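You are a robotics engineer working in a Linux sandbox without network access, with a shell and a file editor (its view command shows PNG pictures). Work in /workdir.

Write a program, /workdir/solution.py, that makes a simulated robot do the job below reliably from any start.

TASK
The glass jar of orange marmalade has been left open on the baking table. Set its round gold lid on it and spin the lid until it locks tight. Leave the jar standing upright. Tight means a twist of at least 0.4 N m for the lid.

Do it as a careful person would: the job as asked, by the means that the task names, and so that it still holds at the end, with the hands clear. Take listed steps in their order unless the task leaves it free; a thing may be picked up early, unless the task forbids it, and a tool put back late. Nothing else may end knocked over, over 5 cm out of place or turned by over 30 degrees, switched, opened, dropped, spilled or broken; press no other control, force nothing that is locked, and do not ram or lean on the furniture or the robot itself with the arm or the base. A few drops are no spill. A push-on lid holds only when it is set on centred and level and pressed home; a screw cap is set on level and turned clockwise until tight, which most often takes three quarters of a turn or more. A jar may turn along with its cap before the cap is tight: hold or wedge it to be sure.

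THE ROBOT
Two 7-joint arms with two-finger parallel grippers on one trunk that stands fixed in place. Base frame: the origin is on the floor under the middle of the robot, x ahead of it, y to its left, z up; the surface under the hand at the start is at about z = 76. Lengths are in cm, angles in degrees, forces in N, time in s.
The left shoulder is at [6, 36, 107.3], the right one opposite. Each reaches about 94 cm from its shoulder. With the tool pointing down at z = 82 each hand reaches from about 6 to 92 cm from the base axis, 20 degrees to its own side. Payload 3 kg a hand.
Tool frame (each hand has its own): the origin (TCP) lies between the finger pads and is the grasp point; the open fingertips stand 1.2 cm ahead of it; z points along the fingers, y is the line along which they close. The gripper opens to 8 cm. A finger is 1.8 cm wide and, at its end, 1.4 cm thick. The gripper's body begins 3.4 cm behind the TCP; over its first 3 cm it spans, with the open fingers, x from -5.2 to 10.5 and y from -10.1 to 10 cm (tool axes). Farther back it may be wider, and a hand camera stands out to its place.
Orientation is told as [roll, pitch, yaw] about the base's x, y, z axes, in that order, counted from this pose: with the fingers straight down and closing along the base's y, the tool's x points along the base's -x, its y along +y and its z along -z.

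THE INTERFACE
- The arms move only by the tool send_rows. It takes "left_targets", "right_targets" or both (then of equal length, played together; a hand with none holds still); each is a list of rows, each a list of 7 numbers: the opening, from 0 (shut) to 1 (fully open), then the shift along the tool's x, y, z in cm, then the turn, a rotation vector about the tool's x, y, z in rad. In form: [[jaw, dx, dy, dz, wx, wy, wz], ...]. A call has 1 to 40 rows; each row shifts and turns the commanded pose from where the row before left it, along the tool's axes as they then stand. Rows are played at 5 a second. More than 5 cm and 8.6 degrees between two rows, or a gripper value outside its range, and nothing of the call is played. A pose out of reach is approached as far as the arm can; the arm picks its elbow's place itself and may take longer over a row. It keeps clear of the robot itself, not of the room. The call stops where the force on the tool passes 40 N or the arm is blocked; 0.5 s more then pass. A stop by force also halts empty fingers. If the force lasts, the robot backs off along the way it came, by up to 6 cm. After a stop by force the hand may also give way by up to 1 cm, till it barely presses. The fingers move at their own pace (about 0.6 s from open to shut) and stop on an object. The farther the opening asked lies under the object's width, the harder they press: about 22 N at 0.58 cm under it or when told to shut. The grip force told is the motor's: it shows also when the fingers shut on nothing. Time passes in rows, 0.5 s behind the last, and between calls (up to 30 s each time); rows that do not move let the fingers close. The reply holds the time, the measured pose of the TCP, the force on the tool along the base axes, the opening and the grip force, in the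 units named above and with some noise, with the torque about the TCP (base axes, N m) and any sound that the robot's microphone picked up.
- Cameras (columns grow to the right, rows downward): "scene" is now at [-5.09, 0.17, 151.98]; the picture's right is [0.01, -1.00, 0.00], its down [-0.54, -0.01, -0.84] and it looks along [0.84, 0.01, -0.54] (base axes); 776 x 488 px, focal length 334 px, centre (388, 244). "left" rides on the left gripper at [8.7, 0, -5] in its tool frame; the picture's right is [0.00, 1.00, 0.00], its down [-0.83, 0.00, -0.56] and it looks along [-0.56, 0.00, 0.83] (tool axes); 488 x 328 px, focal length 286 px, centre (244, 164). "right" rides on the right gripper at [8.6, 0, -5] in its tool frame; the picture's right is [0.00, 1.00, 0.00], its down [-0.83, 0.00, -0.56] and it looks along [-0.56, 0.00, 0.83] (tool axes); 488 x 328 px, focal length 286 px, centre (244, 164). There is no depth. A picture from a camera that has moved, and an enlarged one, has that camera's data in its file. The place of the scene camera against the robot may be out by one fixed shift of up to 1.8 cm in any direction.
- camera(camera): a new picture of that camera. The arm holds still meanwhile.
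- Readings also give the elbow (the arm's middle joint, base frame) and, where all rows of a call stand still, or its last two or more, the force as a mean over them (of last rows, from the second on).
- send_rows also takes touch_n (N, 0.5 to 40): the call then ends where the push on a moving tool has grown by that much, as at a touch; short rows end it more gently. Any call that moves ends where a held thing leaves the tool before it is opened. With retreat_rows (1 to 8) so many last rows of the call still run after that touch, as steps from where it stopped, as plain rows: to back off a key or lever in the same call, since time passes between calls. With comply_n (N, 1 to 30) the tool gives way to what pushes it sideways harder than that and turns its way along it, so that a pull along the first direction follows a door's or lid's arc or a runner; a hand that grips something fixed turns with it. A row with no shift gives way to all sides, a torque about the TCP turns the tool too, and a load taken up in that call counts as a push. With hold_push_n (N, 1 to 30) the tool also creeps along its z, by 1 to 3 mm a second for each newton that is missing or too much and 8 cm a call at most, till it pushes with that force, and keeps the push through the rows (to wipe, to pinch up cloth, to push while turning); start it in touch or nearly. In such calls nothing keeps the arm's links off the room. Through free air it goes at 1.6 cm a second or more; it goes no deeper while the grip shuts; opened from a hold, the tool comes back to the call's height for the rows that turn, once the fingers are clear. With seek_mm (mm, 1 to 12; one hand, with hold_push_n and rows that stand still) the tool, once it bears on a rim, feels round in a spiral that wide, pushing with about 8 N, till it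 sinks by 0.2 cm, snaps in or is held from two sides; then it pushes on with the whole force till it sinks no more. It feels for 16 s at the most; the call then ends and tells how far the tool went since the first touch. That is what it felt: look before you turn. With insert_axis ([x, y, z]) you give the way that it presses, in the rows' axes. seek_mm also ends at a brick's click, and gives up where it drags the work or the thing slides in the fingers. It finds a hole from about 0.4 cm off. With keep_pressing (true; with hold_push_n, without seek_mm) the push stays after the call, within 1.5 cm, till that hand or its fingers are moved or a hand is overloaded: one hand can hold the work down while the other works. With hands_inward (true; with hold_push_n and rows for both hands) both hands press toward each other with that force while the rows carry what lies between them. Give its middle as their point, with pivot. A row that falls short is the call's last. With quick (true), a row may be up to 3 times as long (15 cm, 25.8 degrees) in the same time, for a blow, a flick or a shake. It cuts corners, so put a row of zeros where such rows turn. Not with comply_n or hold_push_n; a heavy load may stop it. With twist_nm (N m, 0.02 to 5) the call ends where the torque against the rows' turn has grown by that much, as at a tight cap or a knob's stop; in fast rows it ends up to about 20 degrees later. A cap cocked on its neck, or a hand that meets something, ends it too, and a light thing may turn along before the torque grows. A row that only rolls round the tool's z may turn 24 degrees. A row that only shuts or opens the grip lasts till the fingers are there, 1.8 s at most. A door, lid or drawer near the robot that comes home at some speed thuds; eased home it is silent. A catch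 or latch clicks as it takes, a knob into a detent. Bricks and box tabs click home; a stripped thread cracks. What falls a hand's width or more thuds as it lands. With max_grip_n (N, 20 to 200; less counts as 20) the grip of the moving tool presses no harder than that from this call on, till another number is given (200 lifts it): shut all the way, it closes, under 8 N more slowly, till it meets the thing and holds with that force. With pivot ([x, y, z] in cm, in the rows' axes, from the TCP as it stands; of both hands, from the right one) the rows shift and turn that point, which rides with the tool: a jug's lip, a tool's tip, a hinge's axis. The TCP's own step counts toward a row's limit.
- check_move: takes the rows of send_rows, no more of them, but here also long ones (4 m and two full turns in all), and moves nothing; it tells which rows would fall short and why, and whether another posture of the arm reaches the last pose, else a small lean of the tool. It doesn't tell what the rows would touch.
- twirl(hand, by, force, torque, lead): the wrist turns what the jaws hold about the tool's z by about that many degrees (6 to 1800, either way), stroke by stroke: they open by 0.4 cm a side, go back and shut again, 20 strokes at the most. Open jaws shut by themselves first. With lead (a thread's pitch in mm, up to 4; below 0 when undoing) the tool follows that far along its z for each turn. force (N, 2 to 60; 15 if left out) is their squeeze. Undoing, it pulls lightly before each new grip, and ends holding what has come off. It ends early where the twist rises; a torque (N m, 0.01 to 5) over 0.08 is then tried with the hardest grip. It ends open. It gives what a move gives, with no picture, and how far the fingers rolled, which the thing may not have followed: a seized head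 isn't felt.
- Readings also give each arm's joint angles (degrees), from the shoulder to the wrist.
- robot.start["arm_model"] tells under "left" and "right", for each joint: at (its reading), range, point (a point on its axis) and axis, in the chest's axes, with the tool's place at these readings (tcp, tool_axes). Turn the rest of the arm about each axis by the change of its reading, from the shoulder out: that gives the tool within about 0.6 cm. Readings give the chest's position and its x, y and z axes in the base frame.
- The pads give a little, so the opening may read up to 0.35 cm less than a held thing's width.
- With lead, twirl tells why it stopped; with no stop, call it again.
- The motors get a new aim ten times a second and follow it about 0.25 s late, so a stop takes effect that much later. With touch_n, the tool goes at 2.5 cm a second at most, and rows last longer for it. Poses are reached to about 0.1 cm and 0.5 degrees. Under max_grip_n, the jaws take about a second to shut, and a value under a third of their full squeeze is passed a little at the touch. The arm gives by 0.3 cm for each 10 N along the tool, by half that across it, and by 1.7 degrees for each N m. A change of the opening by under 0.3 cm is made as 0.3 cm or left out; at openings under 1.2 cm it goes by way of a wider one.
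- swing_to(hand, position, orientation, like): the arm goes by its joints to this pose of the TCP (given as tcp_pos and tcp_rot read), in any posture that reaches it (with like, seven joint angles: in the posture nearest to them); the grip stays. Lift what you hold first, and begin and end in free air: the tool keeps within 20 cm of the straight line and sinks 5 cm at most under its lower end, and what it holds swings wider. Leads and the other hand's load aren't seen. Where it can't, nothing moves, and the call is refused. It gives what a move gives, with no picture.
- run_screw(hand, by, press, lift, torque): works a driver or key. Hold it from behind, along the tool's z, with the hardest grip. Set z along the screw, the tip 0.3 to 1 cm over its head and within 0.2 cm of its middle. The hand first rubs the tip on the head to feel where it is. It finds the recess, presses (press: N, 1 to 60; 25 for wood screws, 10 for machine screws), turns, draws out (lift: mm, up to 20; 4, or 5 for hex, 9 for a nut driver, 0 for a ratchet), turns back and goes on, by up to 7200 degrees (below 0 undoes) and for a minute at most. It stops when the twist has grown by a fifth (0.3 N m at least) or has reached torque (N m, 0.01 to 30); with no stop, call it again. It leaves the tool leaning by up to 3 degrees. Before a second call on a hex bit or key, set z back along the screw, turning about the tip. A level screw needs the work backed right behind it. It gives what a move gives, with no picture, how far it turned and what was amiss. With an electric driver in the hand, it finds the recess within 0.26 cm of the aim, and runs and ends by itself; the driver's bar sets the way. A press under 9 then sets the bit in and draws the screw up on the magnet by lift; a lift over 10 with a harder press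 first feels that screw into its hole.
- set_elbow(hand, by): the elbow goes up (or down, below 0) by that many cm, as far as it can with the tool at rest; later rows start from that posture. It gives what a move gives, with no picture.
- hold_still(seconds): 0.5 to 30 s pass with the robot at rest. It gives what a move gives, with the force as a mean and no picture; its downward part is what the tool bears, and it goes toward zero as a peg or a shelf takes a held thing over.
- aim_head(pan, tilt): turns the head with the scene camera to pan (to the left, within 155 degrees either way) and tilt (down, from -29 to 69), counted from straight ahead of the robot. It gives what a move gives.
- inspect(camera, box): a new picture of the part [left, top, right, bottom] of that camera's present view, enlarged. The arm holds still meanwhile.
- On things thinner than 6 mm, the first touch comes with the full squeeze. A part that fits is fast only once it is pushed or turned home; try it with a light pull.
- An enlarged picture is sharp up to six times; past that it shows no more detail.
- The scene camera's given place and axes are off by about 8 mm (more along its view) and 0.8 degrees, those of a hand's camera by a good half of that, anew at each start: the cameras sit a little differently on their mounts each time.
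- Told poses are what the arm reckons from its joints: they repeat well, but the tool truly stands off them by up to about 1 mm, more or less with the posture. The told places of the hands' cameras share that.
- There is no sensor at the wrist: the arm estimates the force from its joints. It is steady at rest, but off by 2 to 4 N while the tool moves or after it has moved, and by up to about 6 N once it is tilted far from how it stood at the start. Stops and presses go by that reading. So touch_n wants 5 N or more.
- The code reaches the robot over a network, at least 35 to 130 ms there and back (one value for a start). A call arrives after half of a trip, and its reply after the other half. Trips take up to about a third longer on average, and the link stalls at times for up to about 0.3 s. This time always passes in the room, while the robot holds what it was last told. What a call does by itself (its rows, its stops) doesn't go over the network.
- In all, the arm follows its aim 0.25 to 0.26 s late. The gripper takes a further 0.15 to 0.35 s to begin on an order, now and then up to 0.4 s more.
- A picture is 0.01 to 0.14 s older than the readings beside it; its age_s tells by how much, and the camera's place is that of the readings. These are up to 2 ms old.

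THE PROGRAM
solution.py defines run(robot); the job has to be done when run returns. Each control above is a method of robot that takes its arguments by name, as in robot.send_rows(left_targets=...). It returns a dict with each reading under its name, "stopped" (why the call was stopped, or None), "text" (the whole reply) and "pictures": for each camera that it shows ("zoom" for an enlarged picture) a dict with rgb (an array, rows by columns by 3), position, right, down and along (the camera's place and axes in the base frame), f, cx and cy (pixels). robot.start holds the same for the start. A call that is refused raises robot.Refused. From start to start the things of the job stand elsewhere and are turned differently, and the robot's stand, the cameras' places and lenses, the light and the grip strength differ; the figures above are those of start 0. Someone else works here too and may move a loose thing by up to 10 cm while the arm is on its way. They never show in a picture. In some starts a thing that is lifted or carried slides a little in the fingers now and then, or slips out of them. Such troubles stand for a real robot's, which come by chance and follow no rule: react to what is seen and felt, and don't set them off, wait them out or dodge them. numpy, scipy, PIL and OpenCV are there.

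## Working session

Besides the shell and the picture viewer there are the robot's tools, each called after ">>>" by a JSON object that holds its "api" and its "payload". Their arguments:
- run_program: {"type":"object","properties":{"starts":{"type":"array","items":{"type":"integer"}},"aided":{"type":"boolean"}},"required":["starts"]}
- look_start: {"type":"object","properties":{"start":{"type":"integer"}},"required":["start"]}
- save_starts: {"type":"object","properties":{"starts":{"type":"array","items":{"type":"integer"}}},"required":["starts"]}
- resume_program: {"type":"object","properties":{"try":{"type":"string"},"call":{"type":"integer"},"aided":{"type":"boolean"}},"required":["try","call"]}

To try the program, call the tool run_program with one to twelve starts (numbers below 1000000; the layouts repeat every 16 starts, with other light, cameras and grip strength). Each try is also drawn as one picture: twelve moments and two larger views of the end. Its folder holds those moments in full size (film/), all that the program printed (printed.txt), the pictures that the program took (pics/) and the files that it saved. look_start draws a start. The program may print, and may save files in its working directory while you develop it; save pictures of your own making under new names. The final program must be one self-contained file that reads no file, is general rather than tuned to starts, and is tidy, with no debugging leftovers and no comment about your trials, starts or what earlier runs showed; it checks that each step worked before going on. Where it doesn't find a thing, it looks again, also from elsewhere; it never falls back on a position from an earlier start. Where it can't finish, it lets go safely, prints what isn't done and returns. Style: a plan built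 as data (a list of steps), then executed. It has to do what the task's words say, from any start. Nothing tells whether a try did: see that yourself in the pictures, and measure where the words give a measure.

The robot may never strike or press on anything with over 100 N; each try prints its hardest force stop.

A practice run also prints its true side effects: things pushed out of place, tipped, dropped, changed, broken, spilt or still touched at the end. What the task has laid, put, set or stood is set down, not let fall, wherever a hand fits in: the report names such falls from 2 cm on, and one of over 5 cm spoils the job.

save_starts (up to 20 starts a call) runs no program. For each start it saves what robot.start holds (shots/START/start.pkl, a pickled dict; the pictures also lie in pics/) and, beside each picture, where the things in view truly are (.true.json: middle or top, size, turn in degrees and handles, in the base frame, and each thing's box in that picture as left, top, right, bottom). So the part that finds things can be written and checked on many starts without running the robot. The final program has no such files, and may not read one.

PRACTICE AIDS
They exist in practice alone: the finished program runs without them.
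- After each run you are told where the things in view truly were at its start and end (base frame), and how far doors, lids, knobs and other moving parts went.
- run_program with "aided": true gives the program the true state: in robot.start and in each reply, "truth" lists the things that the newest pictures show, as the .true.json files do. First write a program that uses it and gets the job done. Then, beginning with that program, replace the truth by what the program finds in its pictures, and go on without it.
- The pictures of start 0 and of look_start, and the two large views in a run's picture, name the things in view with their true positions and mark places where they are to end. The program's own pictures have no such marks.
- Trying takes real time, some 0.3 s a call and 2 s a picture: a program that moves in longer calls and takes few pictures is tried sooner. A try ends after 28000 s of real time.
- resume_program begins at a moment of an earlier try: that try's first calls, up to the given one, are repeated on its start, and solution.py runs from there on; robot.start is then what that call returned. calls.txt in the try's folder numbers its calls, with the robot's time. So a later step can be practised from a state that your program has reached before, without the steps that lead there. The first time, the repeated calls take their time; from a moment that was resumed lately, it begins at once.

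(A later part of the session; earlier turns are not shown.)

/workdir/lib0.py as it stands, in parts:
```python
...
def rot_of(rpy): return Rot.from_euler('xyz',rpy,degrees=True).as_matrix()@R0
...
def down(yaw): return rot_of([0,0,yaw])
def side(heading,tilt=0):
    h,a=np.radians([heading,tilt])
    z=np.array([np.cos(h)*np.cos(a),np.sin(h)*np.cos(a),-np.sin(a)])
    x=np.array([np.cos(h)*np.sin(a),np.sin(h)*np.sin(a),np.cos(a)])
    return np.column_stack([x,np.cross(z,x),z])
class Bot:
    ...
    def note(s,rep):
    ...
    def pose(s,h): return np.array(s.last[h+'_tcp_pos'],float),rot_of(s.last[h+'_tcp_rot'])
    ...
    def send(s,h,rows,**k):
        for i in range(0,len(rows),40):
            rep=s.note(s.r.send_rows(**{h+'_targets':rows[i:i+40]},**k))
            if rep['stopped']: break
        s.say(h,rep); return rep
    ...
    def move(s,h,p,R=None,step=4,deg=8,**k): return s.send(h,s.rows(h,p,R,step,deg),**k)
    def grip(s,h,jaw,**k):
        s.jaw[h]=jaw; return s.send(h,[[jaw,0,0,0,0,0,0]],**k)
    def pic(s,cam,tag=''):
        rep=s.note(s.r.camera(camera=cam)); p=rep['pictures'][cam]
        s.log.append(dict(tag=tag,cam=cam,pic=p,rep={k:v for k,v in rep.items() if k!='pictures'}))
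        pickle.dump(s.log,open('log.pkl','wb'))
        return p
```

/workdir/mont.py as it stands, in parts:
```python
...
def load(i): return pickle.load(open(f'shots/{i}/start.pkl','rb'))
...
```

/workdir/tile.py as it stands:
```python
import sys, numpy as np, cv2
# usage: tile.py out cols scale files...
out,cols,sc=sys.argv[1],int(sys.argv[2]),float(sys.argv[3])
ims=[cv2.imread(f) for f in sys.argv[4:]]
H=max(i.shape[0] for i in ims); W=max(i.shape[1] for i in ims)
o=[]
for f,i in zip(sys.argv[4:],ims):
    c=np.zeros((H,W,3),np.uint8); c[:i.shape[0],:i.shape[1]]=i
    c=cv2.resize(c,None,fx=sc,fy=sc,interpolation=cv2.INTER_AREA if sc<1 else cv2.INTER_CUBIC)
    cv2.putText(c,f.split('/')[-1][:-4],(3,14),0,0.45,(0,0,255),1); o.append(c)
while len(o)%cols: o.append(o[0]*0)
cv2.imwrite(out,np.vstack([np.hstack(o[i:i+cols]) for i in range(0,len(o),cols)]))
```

>>> {"api": "run_program", "payload": {"starts": [3], "aided": true}}

```text
start 3: the program ran to its end; ended at 41 s after 35 calls; force stops 0; side effects: jam jar/cap is still touched; picture: runs/003_start3/film.png
truly, at the start (base frame, cm): jam jar middle [62.3, 24.4, 81.1], turned 16.0 degrees; lid middle [73.0, -3.0, 76.7], turned -90.0 degrees
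truly, at the end (base frame, cm): jam jar middle [60.8, 25.6, 81.1], turned 9.0 degrees; lid middle [63.4, 20.8, 85.1], turned -177.0 degrees; dough ball middle [96.2, 14.0, 77.3]; dough ball middle [96.1, 8.9, 77.4]; dough ball middle [91.4, -0.3, 77.3]; tray of dough balls middle [96.6, 7.5, 77.4], turned -87.0 degrees; dough ball middle [96.1, 4.5, 77.2]; dough ball middle [99.7, 14.4, 77.2]; dough ball middle [100.2, 10.3, 77.3]; dough ball middle [96.1, -0.6, 77.4]; dough ball middle [93.2, -5.6, 77.3]; dough ball middle [100.7, 4.7, 77.3]; spare baking tray middle [97.5, 54.0, 77.4], turned -92.0 degrees; dough ball middle [105.2, 14.9, 77.4]; dough ball middle [100.4, -0.2, 77.2]; dough ball middle [104.8, 10.6, 77.4]
.0, 104.0]  
{'jam jar': {'name': 'jam jar', 'centre': [62.3, 24.4, 81.1], 'size': [7.2, 7.2, 10.3], 'yaw': 16.0, 'tilt': 0, 'foot_top_z': [76.0, 86.3]}, 'lid': {'name': 'lid', 'centre': [63.5, 20.7, 86.1], 'size': [6.1, 6.1, 1.4], 'yaw': -151.0, 'tilt': 28, 'foot_top_z': [84.0, 88.2]}}
t=39.1 right [63.53, 20.67, 86.14] [0.5, 0.2, -80.3] F [2.3, 0.1, -0.9] T [-0.01, 0.12, 0.08] gap 6.05 26.3 q [54.1, 74.2, -28.6, 33.6, 28.2, 75.5, 118.5]  
{'jam jar': {'name': 'jam jar', 'centre': [60.8, 25.6, 81.1], 'size': [7.2, 7.2, 10.3], 'yaw': 9.0, 'tilt': 0, 'foot_top_z': [76.0, 86.3]}, 'lid': {'name': 'lid', 'centre': [63.5, 20.7, 85.5], 'size': [6.1, 6.1, 1.4], 'yaw': -172.0, 'tilt': 70, 'foot_top_z': [82.3, 88.6]}}
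t=40.0 right [63.53, 20.68, 86.01] [0.6, 0.6, -84.2] F [2.0, -0.3, -0.9] T [0.08, 0.36, -0.01] gap 6.05 26.0 q [57.7, 76.4, -41.1, 34.0, 41.0, 76.8, 119.8]  
{'jam jar': {'name': 'jam jar', 'centre': [60.8, 25.6, 81.1], 'size': [7.2, 7.2, 10.3], 'yaw': 9.0, 'tilt': 0, 'foot_top_z': [76.0, 86.3]}, 'lid': {'name': 'lid', 'centre': [63.4, 20.8, 85.2], 'size': [6.1, 6.1, 1.4], 'yaw': -176.0, 'tilt': 71, 'foot_top_z': [82.0, 88.3]}}
t=40.9 right [63.4, 20.77, 85.77] [0.7, 0.4, -84.6] F [2.1, 1.1, -1.0] T [-0.1, 0.19, 0.08] gap 6.05 25.8 q [58.7, 76.8, -43.2, 34.5, 43.0, 76.9, 119.9]  
{'jam jar': {'name': 'jam jar', 'centre': [60.8, 25.6, 81.1], 'size': [7.2, 7.2, 10.3], 'yaw': 9.0, 'tilt': 0, 'foot_top_z': [76.0, 86.3]}, 'lid': {'name': 'lid', 'centre': [63.4, 20.8, 85.1], 'size': [6.1, 6.1, 1.4], 'yaw': -177.0, 'tilt': 71, 'foot_top_z': [82.0, 88.3]}}
t: 40.9
left_tcp_pos: [61.97, 49.88, 99.95]
left_tcp_rot: [29.2, 90.0, 119.2]
left_wrist_force: [1.0, -3.1, -1.3]
left_ft_torque: [0.31, 0.13, -0.29]
left_finger_gap: 8.01
left_grip_force: 0.0
left_joint angles: [-25.9, 41.0, -11.3, 91.2, 70.0, 119.5, 40.7]
left_elbow: [29.4, 49.21, 125.82]
right_tcp_pos: [63.4, 20.77, 85.77]
right_tcp_rot: [0.7, 0.4, -84.6]
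right_wrist_force: [2.1, 1.1, -1.0]
right_ft_torque: [-0.1, 0.19, 0.08]
right_finger_gap: 6.05
right_grip_force: 25.8
right_joint angles: [58.7, 76.8, -43.2, 34.5, 43.0, 76.9, 119.9]
right_elbow: [27.49, -11.51, 108.7]
right hand out of reach, approached as far as the arm can: row 1 (row 1: joint 7 at its end (1 is at the shoulder); short by 0.0 cm and 5.0 degrees)
right joints allow a turn about the tool's z of: [0.0, -330.0]
chest position: [-0.0, 0.01, 107.3]
chest axes: [[1.0, 0.0, 0.0], [0.0, 1.0, 0.0], [0.0, 0.0, 1.0]]
head pan, tilt: [1.8, 39.6]
```

```bash
cd /workdir; grep -E "^t=|short|reach" runs/003_start3/printed.txt | cut -c1-230; python3 tile.py mine/t.png 3 1 $(ls runs/003_start3/pics/*.png | grep -v 000_ | head -9)
```

```text
t=2.3 right [61.97, -11.92, 95.02] [0.0, 0.0, 0.0] F [0.7, 0.3, -1.4] T [-0.07, -0.06, 0.09] gap 8.01 0.2 q [22.8, 18.2, 0.6, 112.8, -0.3, 48.9, 23.5]  
t=5.9 left [62.0, 36.01, 112.05] [59.3, 90.0, 149.3] F [0.5, -4.3, -1.5] T [0.22, 0.25, -0.29] gap 8.01 0.1 q [-15.8, 18.9, -7.9, 108.7, 77.2, 109.8, 49.9]  
t=7.7 left [62.01, 15.96, 111.91] [166.5, 90.0, -103.6] F [0.5, -2.3, -0.6] T [0.29, 0.24, -0.23] gap 8.01 0.1 q [-3.0, 12.4, 2.4, 118.3, 89.2, 90.3, 49.4]  
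t=11.5 right [62.03, -12.13, 94.99] [-0.1, -0.3, 90.0] F [1.3, -1.5, -0.5] T [0.22, 0.03, -0.15] gap 8.01 0.0 q [11.0, 18.6, 12.7, 113.0, -5.1, 48.7, -63.6]  
t=14.6 right [62.06, -11.9, 95.02] [-0.3, 0.1, -0.1] F [0.4, -1.1, 1.2] T [0.15, 0.01, -0.03] gap 8.01 0.0 q [22.1, 18.5, 1.3, 112.3, -0.8, 49.4, 24.0]  
t=16.8 left [61.97, 44.96, 100.07] [-92.4, 90.0, -2.5] F [0.2, -3.3, 0.8] T [0.54, 0.21, -0.23] gap 8.01 0.1 q [-23.2, 36.6, -9.1, 98.3, 70.8, 114.8, 39.6]  
t=18.4 left [62.08, 36.09, 84.03] [-142.9, 89.8, -53.0] F [1.1, -4.5, 1.3] T [0.44, 0.14, -0.45] gap 8.01 0.1 q [-16.8, 51.1, -5.9, 99.0, 74.1, 104.1, 27.2]  
t=20.2 left [61.97, 49.87, 99.97] [22.9, 89.8, 112.9] F [3.1, -4.1, -1.2] T [0.21, 0.21, -0.57] gap 8.01 0.0 q [-25.8, 40.9, -11.4, 91.2, 70.0, 119.4, 40.8]  
t=21.8 right [72.95, -3.01, 83.95] [-0.1, 0.2, -0.3] F [0.5, -1.1, -0.4] T [0.12, -0.18, -0.11] gap 8.01 0.0 q [25.1, 51.8, 1.6, 73.9, -1.6, 54.6, 27.4]  
t=23.4 right [73.02, -3.01, 77.54] [0.0, 0.1, 0.2] F [1.5, -0.7, -1.4] T [0.02, 0.1, -0.14] gap 8.01 0.1 q [25.1, 58.6, 1.6, 71.6, -1.8, 49.9, 26.9]  
t=25.1 right [73.01, -3.02, 77.52] [0.0, 0.1, 0.2] F [1.5, -0.7, -1.7] T [0.04, 0.1, -0.14] gap 6.05 26.4 q [25.1, 58.6, 1.6, 71.6, -1.8, 49.9, 26.9]  
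t=27.4 right [73.01, -3.06, 92.92] [0.0, 0.0, 0.2] F [0.9, 0.8, -2.3] T [0.12, 0.2, -0.05] gap 6.05 25.5 q [24.8, 44.4, 1.9, 73.2, -1.5, 62.4, 26.7]  
t=29.7 right [64.03, 19.84, 92.98] [0.1, -0.2, 0.2] F [1.5, -0.3, -0.2] T [0.06, 0.08, -0.06] gap 6.05 26.0 q [43.0, 70.4, 3.2, 26.6, -3.0, 82.8, 44.3]  
t=30.6 right [63.86, 20.0, 92.79] [0.2, -0.2, -0.3] F [2.0, -0.4, -0.4] T [0.17, 0.18, 0.05] gap 6.05 26.0 q [43.4, 72.5, 3.0, 23.0, -2.9, 84.3, 44.9]  
t=32.9 right [63.42, 20.72, 91.25] [0.2, -0.3, -0.3] F [2.0, 1.0, 1.1] T [-0.18, 0.06, 0.09] gap 6.05 26.3 q [44.4, 72.8, 1.0, 24.7, -1.0, 82.1, 45.1]  
right hand out of reach, approached as far as the arm can: row 7 (row 7: the arm is stretched; short by 0.4 cm and 0.0 degrees)
t=34.3 right [63.42, 20.72, 89.65] [0.2, -0.3, -20.0] F [1.8, 0.4, 0.3] T [-0.06, 0.04, 0.13] gap 6.05 26.2 q [44.9, 75.3, -0.6, 22.4, 0.4, 82.0, 64.6]  
t=35.9 right [63.43, 20.73, 87.81] [0.7, -0.1, -40.0] F [1.6, 0.0, -0.2] T [-0.01, 0.1, -0.15] gap 6.05 25.7 q [45.0, 79.8, -1.9, 17.1, 1.9, 82.5, 84.4]  
t=37.4 right [63.51, 20.7, 86.84] [0.5, 0.3, -59.9] F [1.9, -1.1, 3.4] T [0.13, 0.2, 0.16] gap 6.05 25.7 q [45.2, 79.5, -3.0, 19.0, 3.2, 81.0, 104.0]  
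t=39.1 right [63.53, 20.67, 86.14] [0.5, 0.2, -80.3] F [2.3, 0.1, -0.9] T [-0.01, 0.12, 0.08] gap 6.05 26.3 q [54.1, 74.2, -28.6, 33.6, 28.2, 75.5, 118.5]  
t=40.0 right [63.53, 20.68, 86.01] [0.6, 0.6, -84.2] F [2.0, -0.3, -0.9] T [0.08, 0.36, -0.01] gap 6.05 26.0 q [57.7, 76.4, -41.1, 34.0, 41.0, 76.8, 119.8]  
t=40.9 right [63.4, 20.77, 85.77] [0.7, 0.4, -84.6] F [2.1, 1.1, -1.0] T [-0.1, 0.19, 0.08] gap 6.05 25.8 q [58.7, 76.8, -43.2, 34.5, 43.0, 76.9, 119.9]  
right hand out of reach, approached as far as the arm can: row 1 (row 1: joint 7 at its end (1 is at the shoulder); short by 0.0 cm and 5.0 degrees)
```

View /workdir/mine/t.png

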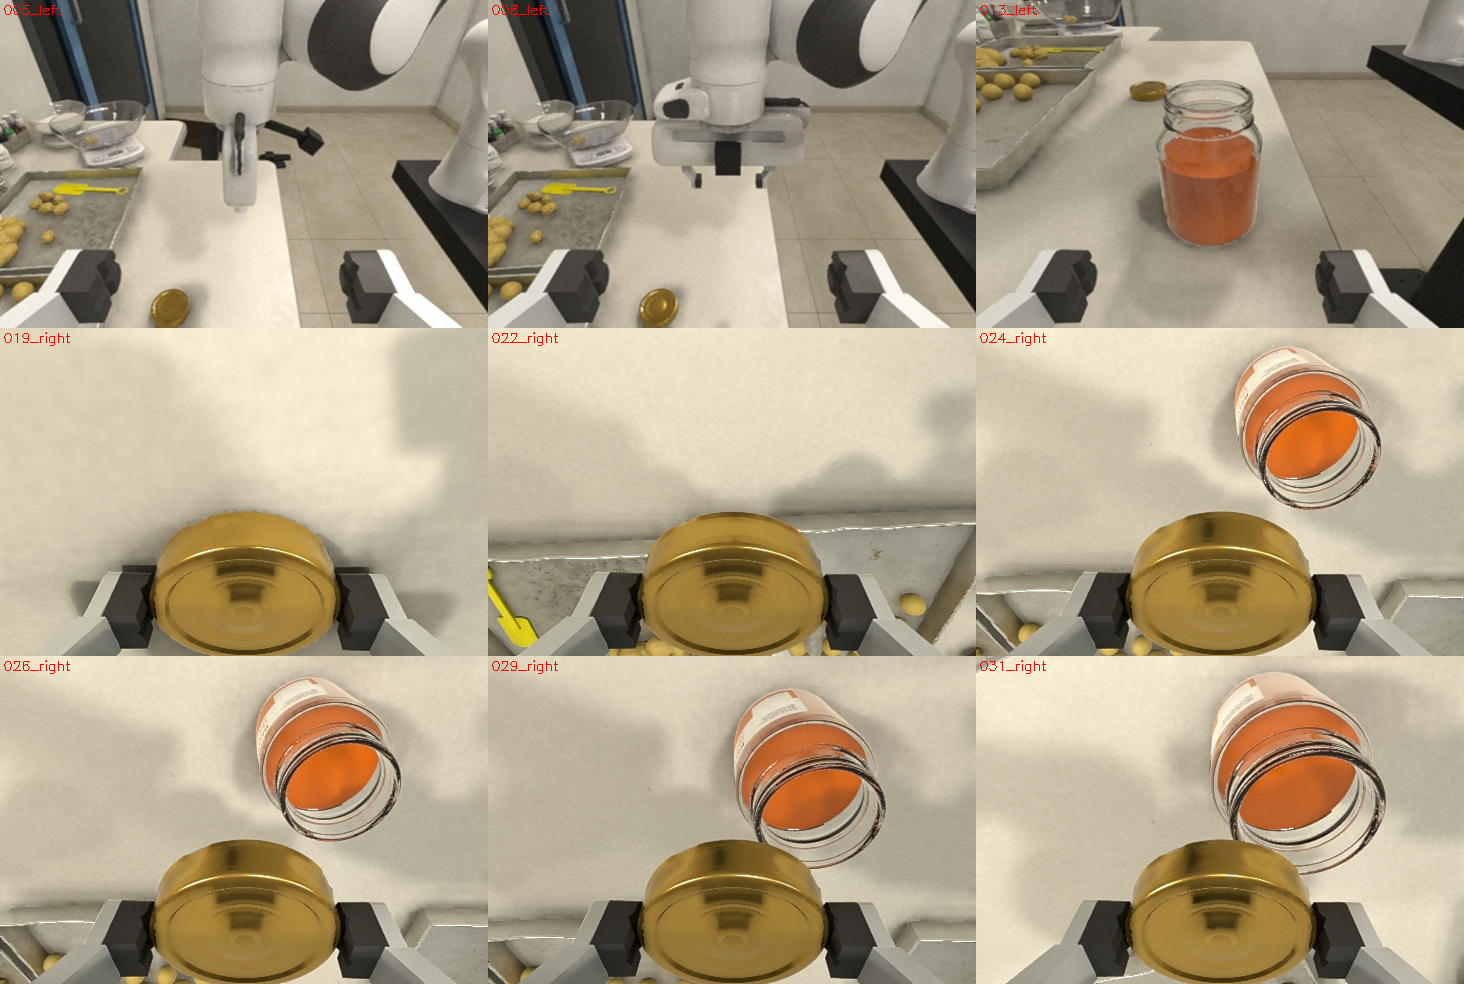

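```bash
cd /workdir; cat > geo.py <<'E'
import pickle, numpy as np, cv2
from lib0 import *
log=pickle.load(open('runs/003_start3/log.pkl','rb'))
outs=[]
for e,ax in ((log[0],0),(log[1],1)):
    p=e['pic']; rep=e['rep']; t=np.array(rep['right_tcp_pos']); R=rot_of(rep['right_tcp_rot'])
    s=28
    U,Z=np.meshgrid(np.arange(-12*s,12*s)/s,np.arange(-18*s,3*s)/s)
    P=t+U[...,None]*R[:,ax]+Z[...,None]*R[:,2]-p['position']
    d=P@p['along']
    im=cv2.remap(p['rgb'],(p['cx']-.5+p['f']*(P@p['right'])/d).astype('f'),(p['cy']-.5+p['f']*(P@p['down'])/d).astype('f'),cv2.INTER_CUBIC)
    for k in range(-12,12,2): cv2.line(im,((k+12)*s,0),((k+12)*s,21*s),(0,255,0) if k else (255,0,0),1); cv2.putText(im,str(k),((k+12)*s,12),0,.4,(255,0,0))
    for k in range(-18,3,2): cv2.line(im,(0,(k+18)*s),(24*s,(k+18)*s),(0,255,0) if k else (255,0,0),1); cv2.putText(im,str(k),(0,(k+18)*s),0,.4,(255,0,0))
    outs.append(im)
cv2.imwrite('mine/t.png',np.hstack(outs)[...,::-1])
E
python3 geo.py
```

```text
Traceback (most recent call last):
  File "/workdir/geo.py", line 6, in <module>
    p=e['pic']; rep=e['rep']; t=np.array(rep['right_tcp_pos']); R=rot_of(rep['right_tcp_rot'])
                                         ~~~^^^^^^^^^^^^^^^^^
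KeyError: 'right_tcp_pos'
```

View /workdir/mine/t.png

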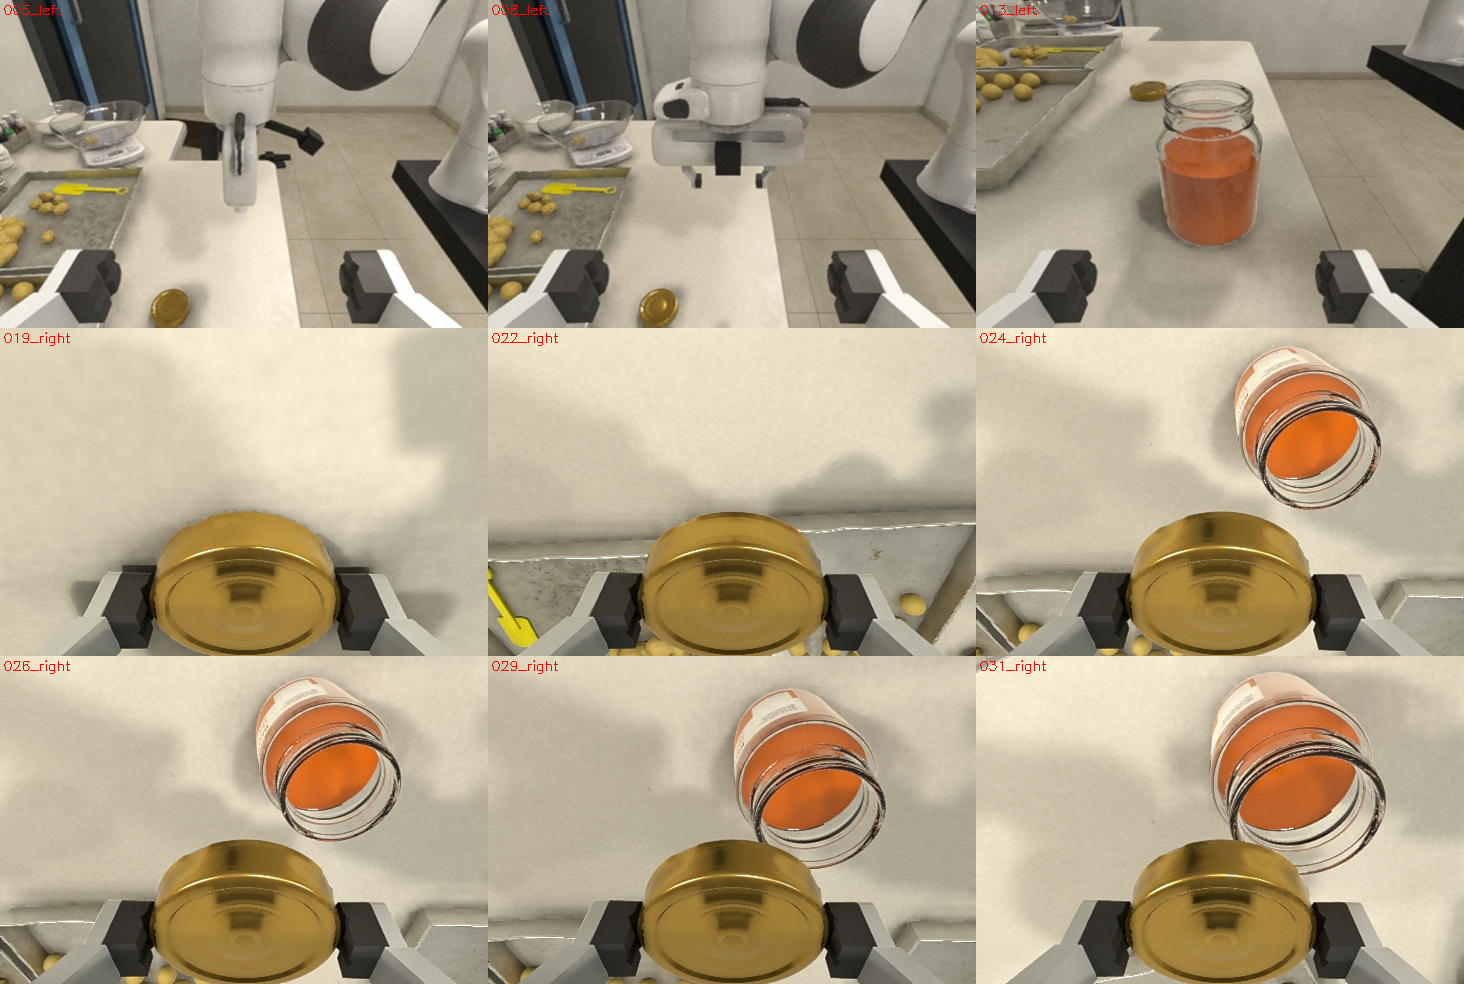

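```bash
cd /workdir; python3 - <<'E'
s=open('lib0.py').read()
s=s.replace("rep={k:v for k,v in rep.items() if k!='pictures'}))","rep={k:v for k,v in s.last.items() if k!='pictures'},truth=dict(s.truth)))")
s=s.replace("def pic(s,cam,tag=''):\n        rep=s.note(s.r.camera(camera=cam)); p=rep['pictures'][cam]","def pic(s,cam,tag='',box=None):\n        rep=s.note(s.r.inspect(camera=cam,box=box) if box else s.r.camera(camera=cam)); p=rep['pictures']['zoom' if box else cam]")
s+='''    def tr(s):
        print('   truth',[(k,v['centre'],v['yaw'],v['tilt']) for k,v in s.truth.items()])
'''
open('lib0.py','w').write(s)
E
cat > e3.py <<'E'
def run(robot):
    b=Bot(robot)
    jar=np.array(b.truth['jam jar']['centre']); lid=np.array(b.truth['lid']['centre'])
    b.move('right',[62,-22,112],down(0))
    b.move('left',[62,20,110],side(-90,-25))
    b.pic('left','hand',[124,20,364,200])
    b.move('right',[62,-22,112],down(90)); b.pic('left','hand90',[124,20,364,200])
    b.move('left',[62,45,100],side(-90,0))
    b.move('right',[lid[0],lid[1],84],down(90))
    rep=b.move('right',[lid[0],lid[1],77.5],down(90),step=1.5)
    rep=b.grip('right',0); b.pic('right','held')
    b.move('right',[lid[0],lid[1],93],down(90),step=2)
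    b.move('right',[jar[0],jar[1],93],down(160)); b.pic('right','over'); b.tr()
    b.move('right',[jar[0],jar[1],89],down(160)); b.pic('right','over2'); b.tr()
    rep=b.move('right',[jar[0],jar[1],85],down(160),step=0.3,touch_n=6); b.pic('right','on'); b.tr()
    for i in range(11):
        rep=b.send('right',[[0,0,0,0,0,0,np.radians(5)]]*4+[[0]*7]*2,hold_push_n=10,twist_nm=0.5); b.pic('right','t'); b.tr()
    print(rep['text'])
    b.grip('right',1)
    b.move('right',b.pose('right')[0]+[0,0,10]); b.pic('right'); b.tr()
E
cat lib0.py e3.py > solution.py
```

```text
(no output)
```

>>> {"api": "run_program", "payload": {"starts": [10], "aided": true}}

```text
start 10: the program ran to its end; ended at 49 s after 42 calls; force stops 0; side effects: none; picture: runs/004_start10/film.png
truly, at the start (base frame, cm): jam jar middle [65.8, -1.8, 81.1], turned -30.0 degrees; lid middle [68.0, -13.0, 76.7], turned -90.0 degrees; dough ball middle [90.0, 8.4, 77.4]
truly, at the end (base frame, cm): jam jar middle [66.0, -1.7, 81.1], turned -49.0 degrees; lid middle [66.0, -1.7, 86.0], turned 120.0 degrees; dough ball middle [86.4, -10.3, 77.3]; dough ball middle [91.1, -1.1, 77.4]; dough ball middle [91.1, -5.5, 77.2]; dough ball middle [91.2, 4.0, 77.3]; dough ball middle [88.2, -15.6, 77.3]; dough ball middle [90.0, 8.4, 77.4]; tray of dough balls middle [91.6, -2.5, 77.4], turned -87.0 degrees; dough ball middle [91.1, -10.6, 77.4]; dough ball middle [95.2, 0.3, 77.3]; dough ball middle [94.7, 4.4, 77.2]; dough ball middle [92.3, -15.3, 77.4]; dough ball middle [95.7, -5.3, 77.3]; dough ball middle [94.9, 8.3, 77.4]; dough ball middle [95.4, -10.2, 77.2]
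 right [65.96, -1.64, 86.8] [-0.1, -0.3, 20.2] F [-0.2, -1.0, 8.9] T [0.1, -0.17, 0.13] gap 5.93 43.7 q [33.0, 38.5, -3.7, 93.4, 2.9, 47.9, 8.0]  
   truth [('jam jar', [66.0, -1.6, 81.1], -46.0, 0), ('lid', [66.0, -1.6, 86.1], -160.0, 0)]
t=39.9 right [65.97, -1.64, 86.78] [0.1, -0.2, 0.4] F [-0.8, 0.0, 9.0] T [0.14, -0.42, 0.16] gap 5.93 42.8 q [35.8, 38.7, -7.1, 93.3, 5.9, 48.2, 25.9]  
   truth [('jam jar', [66.0, -1.6, 81.2], -47.0, 0), ('lid', [66.0, -1.6, 86.1], -180.0, 0)]
t=41.8 right [65.99, -1.64, 86.78] [0.1, -0.2, -19.7] F [1.9, -0.3, 10.6] T [-0.09, -0.17, 0.17] gap 5.93 43.5 q [38.8, 39.1, -10.6, 93.1, 8.8, 48.5, 44.4]  
   truth [('jam jar', [66.0, -1.7, 81.1], -48.0, 0), ('lid', [66.0, -1.7, 86.1], 160.0, 0)]
t=43.7 right [65.99, -1.65, 86.76] [0.1, -0.1, -39.7] F [1.8, -0.8, 10.5] T [0.11, -0.05, 0.01] gap 5.93 43.7 q [41.7, 39.6, -14.1, 93.0, 11.8, 48.8, 62.6]  
   truth [('jam jar', [66.0, -1.7, 81.1], -49.0, 0), ('lid', [66.0, -1.7, 86.0], 140.0, 0)]
t=45.7 right [66.0, -1.66, 86.74] [0.1, 0.0, -59.7] F [1.2, -0.5, 10.8] T [0.15, -0.17, -0.04] gap 5.93 43.8 q [44.6, 40.2, -17.5, 92.8, 14.8, 49.2, 80.9]  
   truth [('jam jar', [66.0, -1.7, 81.2], -49.0, 0), ('lid', [66.0, -1.7, 86.0], 120.0, 0)]
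t: 45.7
left_tcp_pos: [61.87, 45.0, 100.03]
left_tcp_rot: [44.2, 90.0, 134.4]
left_wrist_force: [-6.6, 4.4, 0.8]
left_mean force: [-6.61, 4.35, 0.85]
left_ft_torque: [0.15, -0.04, 0.62]
left_finger_gap: 8.0
left_grip_force: 0.1
left_joint angles: [-20.8, 36.6, -12.0, 98.7, 71.9, 115.7, 39.2]
left_elbow: [29.09, 46.6, 127.83]
right_tcp_pos: [66.0, -1.66, 86.74]
right_tcp_rot: [0.1, 0.0, -59.7]
right_wrist_force: [1.2, -0.5, 10.8]
right_mean force: [1.3, -0.43, 10.16]
right_ft_torque: [0.15, -0.17, -0.04]
right_finger_gap: 5.93
right_grip_force: 43.8
right_joint angles: [44.6, 40.2, -17.5, 92.8, 14.8, 49.2, 80.9]
right_elbow: [26.49, -19.19, 126.39]
right joints allow a turn about the tool's z of: [50.0, -320.0]
chest position: [-0.02, -0.01, 107.3]
chest axes: [[1.0, 0.0, 0.0002], [0.0, 1.0, 0.0], [-0.0002, 0.0, 1.0]]
head pan, tilt: [-6.6, 30.9]
t=47.4 right [65.99, -1.67, 86.74] [0.0, -0.1, -59.6] F [-0.9, -1.2, -0.1] T [0.27, -0.11, -0.01] gap 8.0 0.0 q [44.6, 40.2, -17.5, 92.8, 14.8, 49.4, 80.9]  
t=48.6 right [65.84, -1.79, 96.05] [0.0, -0.1, -59.7] F [0.4, -0.8, -0.5] T [0.13, -0.01, -0.02] gap 8.0 0.1 q [45.6, 32.2, -19.2, 91.3, 11.7, 58.5, 82.6]  
   truth [('jam jar', [66.0, -1.7, 81.1], -49.0, 0), ('lid', [66.0, -1.7, 86.0], 120.0, 0)]
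```

```bash
cd /workdir; grep -E "^t=|short|reach|truth" runs/004_start10/printed.txt | cut -c1-200 | head -30; sed -i 's/003_start3/004_start10/; s/-18\*s,3\*s/-18*s,3*s/' geo.py; python3 geo.py && cp mine/t.png mine/hand.png
```

```text
t=1.4 right [62.02, -21.99, 111.96] [0.0, 0.2, 0.0] F [-0.8, -0.7, -0.5] T [-0.02, -0.22, -0.16] gap 8.0 0.0 q [8.4, 3.5, 5.8, 106.9, -0.4, 69.8, 14.3]  
t=5.4 left [62.03, 20.0, 109.98] [179.6, 64.8, -90.6] F [-7.7, 3.1, 2.2] T [0.55, 0.4, 0.75] gap 8.0 0.0 q [-10.4, 24.7, 4.5, 117.8, 100.0, 112.1, 41.2]  
t=8.6 right [62.03, -21.98, 111.98] [0.2, 0.1, 90.1] F [-0.9, -1.4, -0.6] T [0.14, -0.2, 0.0] gap 8.0 0.1 q [6.4, 3.5, 7.9, 106.9, -0.5, 69.8, -75.7]  
t=10.7 left [61.91, 45.04, 99.99] [26.1, 90.0, 116.3] F [-6.4, 4.5, 3.1] T [0.14, 0.06, 0.62] gap 8.0 0.0 q [-20.8, 36.8, -12.1, 98.5, 71.9, 115.8, 39.2]  
t=12.9 right [68.04, -12.97, 84.04] [0.2, 0.1, 90.1] F [-1.7, -0.7, 0.3] T [0.08, -0.33, -0.04] gap 8.0 0.0 q [12.8, 37.2, 8.3, 100.8, -7.4, 42.8, -65.2]  
t=14.5 right [68.04, -13.04, 77.4] [-0.3, -0.3, 90.0] F [-0.7, -1.6, 1.1] T [-0.02, -0.15, 0.13] gap 8.0 0.1 q [13.2, 44.6, 7.6, 99.6, -8.6, 36.1, -64.5]  
t=16.2 right [68.04, -13.04, 77.42] [-0.3, -0.3, 90.0] F [-0.4, -1.8, 1.2] T [-0.01, -0.1, 0.11] gap 5.93 43.5 q [13.2, 44.5, 7.5, 99.6, -8.6, 36.0, -64.5]  
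t=18.5 right [67.95, -12.96, 93.02] [0.1, 0.0, 90.1] F [-1.3, -0.2, -0.4] T [0.08, -0.13, 0.09] gap 5.93 43.9 q [11.2, 28.6, 10.3, 100.4, -6.3, 51.8, -65.8]  
t=21.0 right [65.88, -1.81, 93.05] [0.0, 0.2, 159.4] F [-0.6, -1.6, 0.3] T [0.21, -0.19, 0.22] gap 5.93 43.2 q [11.4, 35.0, 22.1, 92.3, -15.3, 55.6, -120.8]  
   truth [('jam jar', [65.8, -1.8, 81.1], -30.0, 0), ('lid', [65.9, -1.8, 92.4], -21.0, 1)]
t=22.1 right [65.81, -1.75, 89.04] [0.1, 0.1, 160.4] F [-0.3, -0.2, -0.4] T [0.0, 0.1, -0.09] gap 5.93 44.0 q [11.9, 38.4, 21.4, 93.1, -16.9, 51.8, -120.8]  
   truth [('jam jar', [65.8, -1.8, 81.1], -30.0, 0), ('lid', [65.8, -1.8, 88.3], -20.0, 1)]
t=24.5 right [65.8, -1.81, 86.98] [0.1, -0.1, 160.4] F [-1.3, -1.3, 1.3] T [0.02, -0.1, 0.2] gap 5.93 43.9 q [12.1, 40.2, 20.9, 93.2, -17.6, 49.9, -120.5] STOP stopped in row 9 (right hand): the force
   truth [('jam jar', [65.8, -1.8, 81.2], -30.0, 0), ('lid', [65.8, -1.8, 86.3], -20.0, 0)]
t=26.5 right [65.79, -1.68, 86.94] [-0.1, -0.2, 140.4] F [-3.8, -2.1, 10.4] T [0.19, -0.32, 0.15] gap 5.93 43.3 q [14.9, 39.7, 17.6, 93.2, -14.5, 49.3, -102.2]  
   truth [('jam jar', [65.8, -1.7, 81.2], -36.0, 0), ('lid', [65.8, -1.7, 86.2], -40.0, 0)]
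t=28.4 right [65.8, -1.69, 86.91] [-0.1, -0.1, 120.1] F [-3.4, -2.9, 9.7] T [0.16, -0.25, 0.04] gap 5.93 43.5 q [17.9, 39.1, 14.0, 93.4, -11.5, 48.8, -83.6]  
   truth [('jam jar', [65.8, -1.7, 81.2], -36.0, 0), ('lid', [65.8, -1.7, 86.2], -60.0, 0)]
t=30.3 right [65.8, -1.69, 86.89] [-0.1, -0.2, 100.3] F [-3.9, -2.1, 8.6] T [0.12, -0.23, 0.1] gap 5.93 44.2 q [20.8, 38.7, 10.6, 93.6, -8.6, 48.3, -65.5]  
   truth [('jam jar', [65.8, -1.7, 81.1], -37.0, 0), ('lid', [65.8, -1.7, 86.2], -80.0, 0)]
t=32.2 right [65.86, -1.65, 86.86] [-0.1, -0.1, 80.2] F [-4.2, -2.9, 9.7] T [0.33, -0.1, -0.05] gap 5.93 44.1 q [23.9, 38.5, 7.0, 93.5, -5.8, 48.1, -47.0]  
   truth [('jam jar', [65.9, -1.6, 81.2], -38.0, 0), ('lid', [65.9, -1.6, 86.2], -100.0, 0)]
t=34.1 right [65.91, -1.67, 86.84] [-0.2, -0.2, 60.2] F [-1.5, -3.2, 11.3] T [0.18, -0.15, 0.09] gap 5.93 43.7 q [26.9, 38.4, 3.4, 93.5, -2.9, 48.0, -28.6]  
   truth [('jam jar', [65.9, -1.6, 81.1], -42.0, 0), ('lid', [65.9, -1.6, 86.1], -120.0, 0)]
t=36.0 right [65.94, -1.65, 86.82] [0.0, -0.2, 40.0] F [-0.8, -1.7, 10.4] T [0.15, -0.12, -0.01] gap 5.93 43.5 q [29.9, 38.4, -0.1, 93.4, 0.1, 47.9, -10.3]  
   truth [('jam jar', [66.0, -1.6, 81.1], -43.0, 0), ('lid', [66.0, -1.6, 86.1], -140.0, 0)]
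t=38.0 right [65.96, -1.64, 86.8] [-0.1, -0.3, 20.2] F [-0.2, -1.0, 8.9] T [0.1, -0.17, 0.13] gap 5.93 43.7 q [33.0, 38.5, -3.7, 93.4, 2.9, 47.9, 8.0]  
   truth [('jam jar', [66.0, -1.6, 81.1], -46.0, 0), ('lid', [66.0, -1.6, 86.1], -160.0, 0)]
t=39.9 right [65.97, -1.64, 86.78] [0.1, -0.2, 0.4] F [-0.8, 0.0, 9.0] T [0.14, -0.42, 0.16] gap 5.93 42.8 q [35.8, 38.7, -7.1, 93.3, 5.9, 48.2, 25.9]  
   truth [('jam jar', [66.0, -1.6, 81.2], -47.0, 0), ('lid', [66.0, -1.6, 86.1], -180.0, 0)]
```

View /workdir/mine/hand.png

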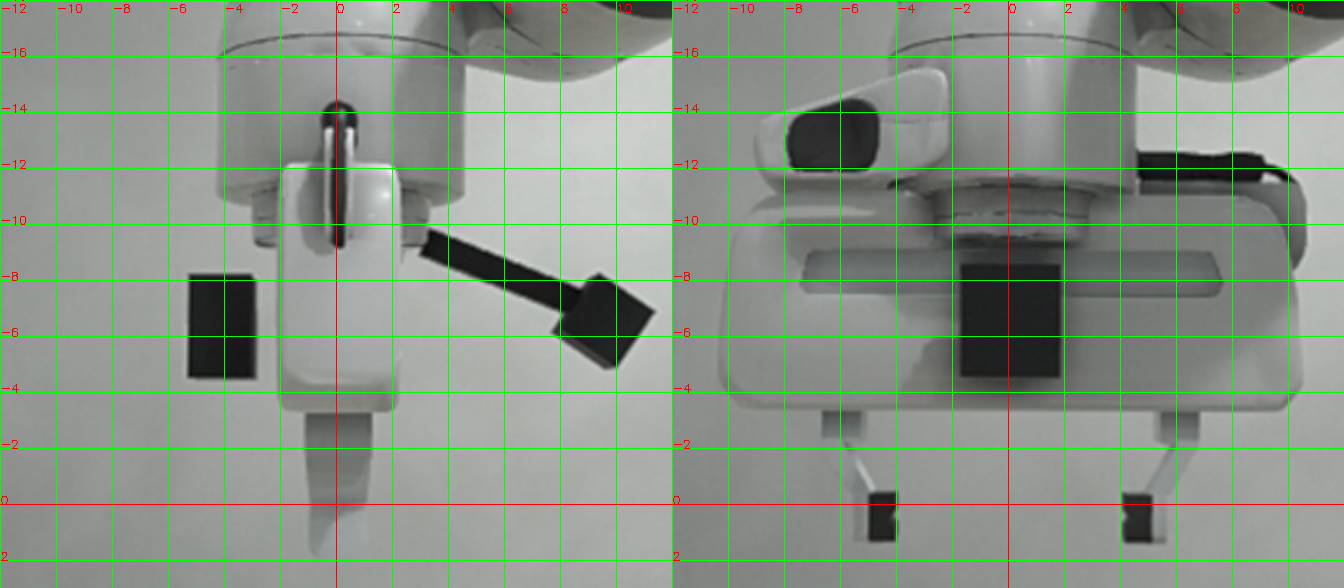

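```bash
cd /workdir; cat > e4.py <<'E'
def run(robot):
    b=Bot(robot)
    jar=np.array(b.truth['jam jar']['centre']); lid=np.array(b.truth['lid']['centre'])
    b.move('left',[62,45,100],down(0))
    b.move('right',[lid[0],lid[1],95],down(90))
    b.move('right',[lid[0],lid[1],84],down(90))
    rep=b.move('right',[lid[0],lid[1],77.35],down(90),step=1.5)
    rep=b.grip('right',0)
    b.move('right',[lid[0],lid[1],93],down(90),step=2)
    b.move('right',[jar[0],jar[1],93],down(170)); b.pic('right','over'); b.tr()
    b.move('right',[jar[0],jar[1],89],down(170))
    rep=b.move('right',[jar[0],jar[1],85],down(170),step=0.3,touch_n=6); b.tr(); print(rep['stopped'])
    for i in range(3):
        rep=b.send('right',[[0,0,0,0,0,0,np.radians(8)]]*10+[[0]*7]*2,hold_push_n=10,twist_nm=0.5); b.pic('right'); b.tr()
    b.grip('right',1)
    b.move('right',b.pose('right')[0],down(50));b.move('right',b.pose('right')[0],down(170))
    b.grip('right',0)
    for i in range(6):
        rep=b.send('right',[[0,0,0,0,0,0,np.radians(4)]]*10+[[0]*7]*2,hold_push_n=[10,10,20,20,30,30][i],twist_nm=0.8); b.pic('right'); b.tr()
    print(rep['text'])
    b.grip('right',1)
    b.move('right',b.pose('right')[0]+[0,0,10]); b.pic('right'); b.tr()
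E
cat lib0.py e4.py > solution.py
```

```text
(no output)
```

>>> {"api": "run_program", "payload": {"starts": [0], "aided": true}}

```text
start 0: the program ran to its end; ended at 58 s after 35 calls; force stops 2, the hardest at 40 N; side effects: jam jar tipped; spilled 13 ml or g; jam jar was pushed out of place; jam jar was dropped, not set down; something was spilt; picture: runs/005_start0/film.png
truly, at the start (base frame, cm): jam jar middle [61.0, -6.1, 81.1], turned 2.0 degrees; lid middle [73.0, -8.0, 76.7], turned -90.0 degrees; dough ball middle [95.0, 13.4, 77.4]; dough ball middle [96.2, 9.0, 77.3]; dough ball middle [91.4, -5.3, 77.3]; dough ball middle [96.1, 3.9, 77.4]; tray of dough balls middle [96.6, 2.5, 77.4], turned -87.0 degrees; dough ball middle [96.1, -0.5, 77.2]; dough ball middle [99.9, 13.3, 77.4]; dough ball middle [99.7, 9.4, 77.2]; dough ball middle [100.2, 5.3, 77.3]; dough ball middle [96.1, -5.6, 77.4]; dough ball middle [93.2, -10.6, 77.3]
truly, at the end (base frame, cm): jam jar middle [62.1, -17.3, 3.6], turned -148.0 degrees; lid middle [73.0, -8.0, 76.7], turned -90.0 degrees; dough ball middle [91.4, -5.3, 77.3]; dough ball middle [96.1, -5.6, 77.4]; dough ball middle [96.1, -0.5, 77.2]; dough ball middle [96.1, 3.9, 77.4]; tray of dough balls middle [96.6, 2.5, 77.4], turned -87.0 degrees; dough ball middle [96.2, 9.0, 77.3]; dough ball middle [95.0, 13.4, 77.4]; dough ball middle [100.4, -5.2, 77.2]; dough ball middle [100.7, -0.3, 77.3]; dough ball middle [100.2, 5.3, 77.3]; dough ball middle [102.0, -9.9, 77.3]; dough ball middle [99.7, 9.4, 77.2]; spare baking tray middle [97.5, 49.0, 77.4], turned -92.0 degrees; dough ball middle [99.9, 13.3, 77.4]
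49.9] F [3.7, 2.0, 17.5] T [-0.89, 0.77, 0.26] gap 0.0 17.1 q [23.1, 39.1, 5.7, 106.8, -7.5, 36.1, -16.2]  
   truth [('jam jar', [56.5, -13.4, 81.6], -15.0, 13), ('lid', [73.0, -8.0, 76.7], -90.0, 0)]
t=50.3 right [61.03, -6.01, 77.25] [0.1, 0.0, 10.0] F [-6.9, -1.4, 20.5] T [-0.19, -0.04, 0.11] gap 0.0 17.4 q [29.9, 40.0, -1.4, 108.2, 1.9, 31.8, 17.3]  
   truth [('jam jar', [54.0, -20.9, 4.4], 108.0, 107), ('lid', [73.0, -8.0, 76.7], -90.0, 0)]
t=53.4 right [61.42, -6.22, 77.24] [0.2, -0.1, -30.4] F [-0.5, -7.0, 31.6] T [-0.26, 0.12, 0.19] gap 0.0 17.4 q [37.5, 40.8, -9.2, 107.4, 11.4, 32.4, 51.3]  
   truth [('jam jar', [64.7, -15.7, 3.6], 36.0, 90), ('lid', [73.0, -8.0, 76.7], -90.0, 0)]
t=55.1 right [61.49, -6.36, 77.25] [0.1, 0.0, -46.8] F [0.4, 0.6, 1.6] T [-0.16, 0.06, 0.06] gap 0.0 0.1 q [40.5, 41.2, -12.4, 107.3, 15.1, 33.0, 65.2] STOP stopped in row 6 (right hand): the force on the tool passed its limit at 40 N (the readings are from after the stop); the commanded pose is now the measured one
   truth [('jam jar', [62.0, -17.4, 3.6], -148.0, 90), ('lid', [73.0, -8.0, 76.7], -90.0, 0)]
t: 55.1
left_tcp_pos: [61.97, 45.05, 100.03]
left_tcp_rot: [0.0, -0.1, -0.1]
left_wrist_force: [-0.8, 0.2, -0.9]
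left_ft_torque: [0.25, -0.16, -0.32]
left_finger_gap: 8.0
left_grip_force: 0.1
left_joint angles: [-2.4, 7.7, -6.9, 119.8, 1.2, 52.5, -10.1]
left_elbow: [18.3, 37.52, 137.5]
right_tcp_pos: [61.49, -6.36, 77.25]
right_tcp_rot: [0.1, 0.0, -46.8]
right_wrist_force: [0.4, 0.6, 1.6]
right_ft_torque: [-0.16, 0.06, 0.06]
right_finger_gap: 0.0
right_grip_force: 0.1
right_joint angles: [40.5, 41.2, -12.4, 107.3, 15.1, 33.0, 65.2]
right_elbow: [27.6, -19.89, 125.82]
right joints allow a turn about the tool's z of: [80.0, -320.0]
chest position: [-0.01, -0.0, 107.31]
chest axes: [[1.0, 0.0001, 0.0001], [-0.0001, 1.0, 0.0], [-0.0001, 0.0, 1.0]]
head pan, tilt: [0.8, 32.8]
stops so far: 2, the hardest at 40 N
stopped in row 6 (right hand): the force on the tool passed its limit at 40 N (the readings are from after the stop); the commanded pose is now the measured one
t=56.8 right [61.54, -6.32, 77.24] [0.0, 0.0, -46.9] F [0.3, 1.6, 3.1] T [-0.06, -0.02, 0.13] gap 8.0 0.0 q [40.5, 41.3, -12.5, 107.2, 15.1, 33.1, 65.3]  
t=58.0 right [61.52, -6.34, 87.21] [0.0, 0.0, -46.9] F [-0.6, -0.1, 1.0] T [0.03, -0.12, -0.02] gap 8.0 0.0 q [42.8, 29.7, -15.5, 109.4, 11.3, 42.4, 67.7]  
   truth [('jam jar', [62.8, -16.9, 3.6], -148.0, 90), ('lid', [73.0, -8.0, 76.7], -90.0, 0)]
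```

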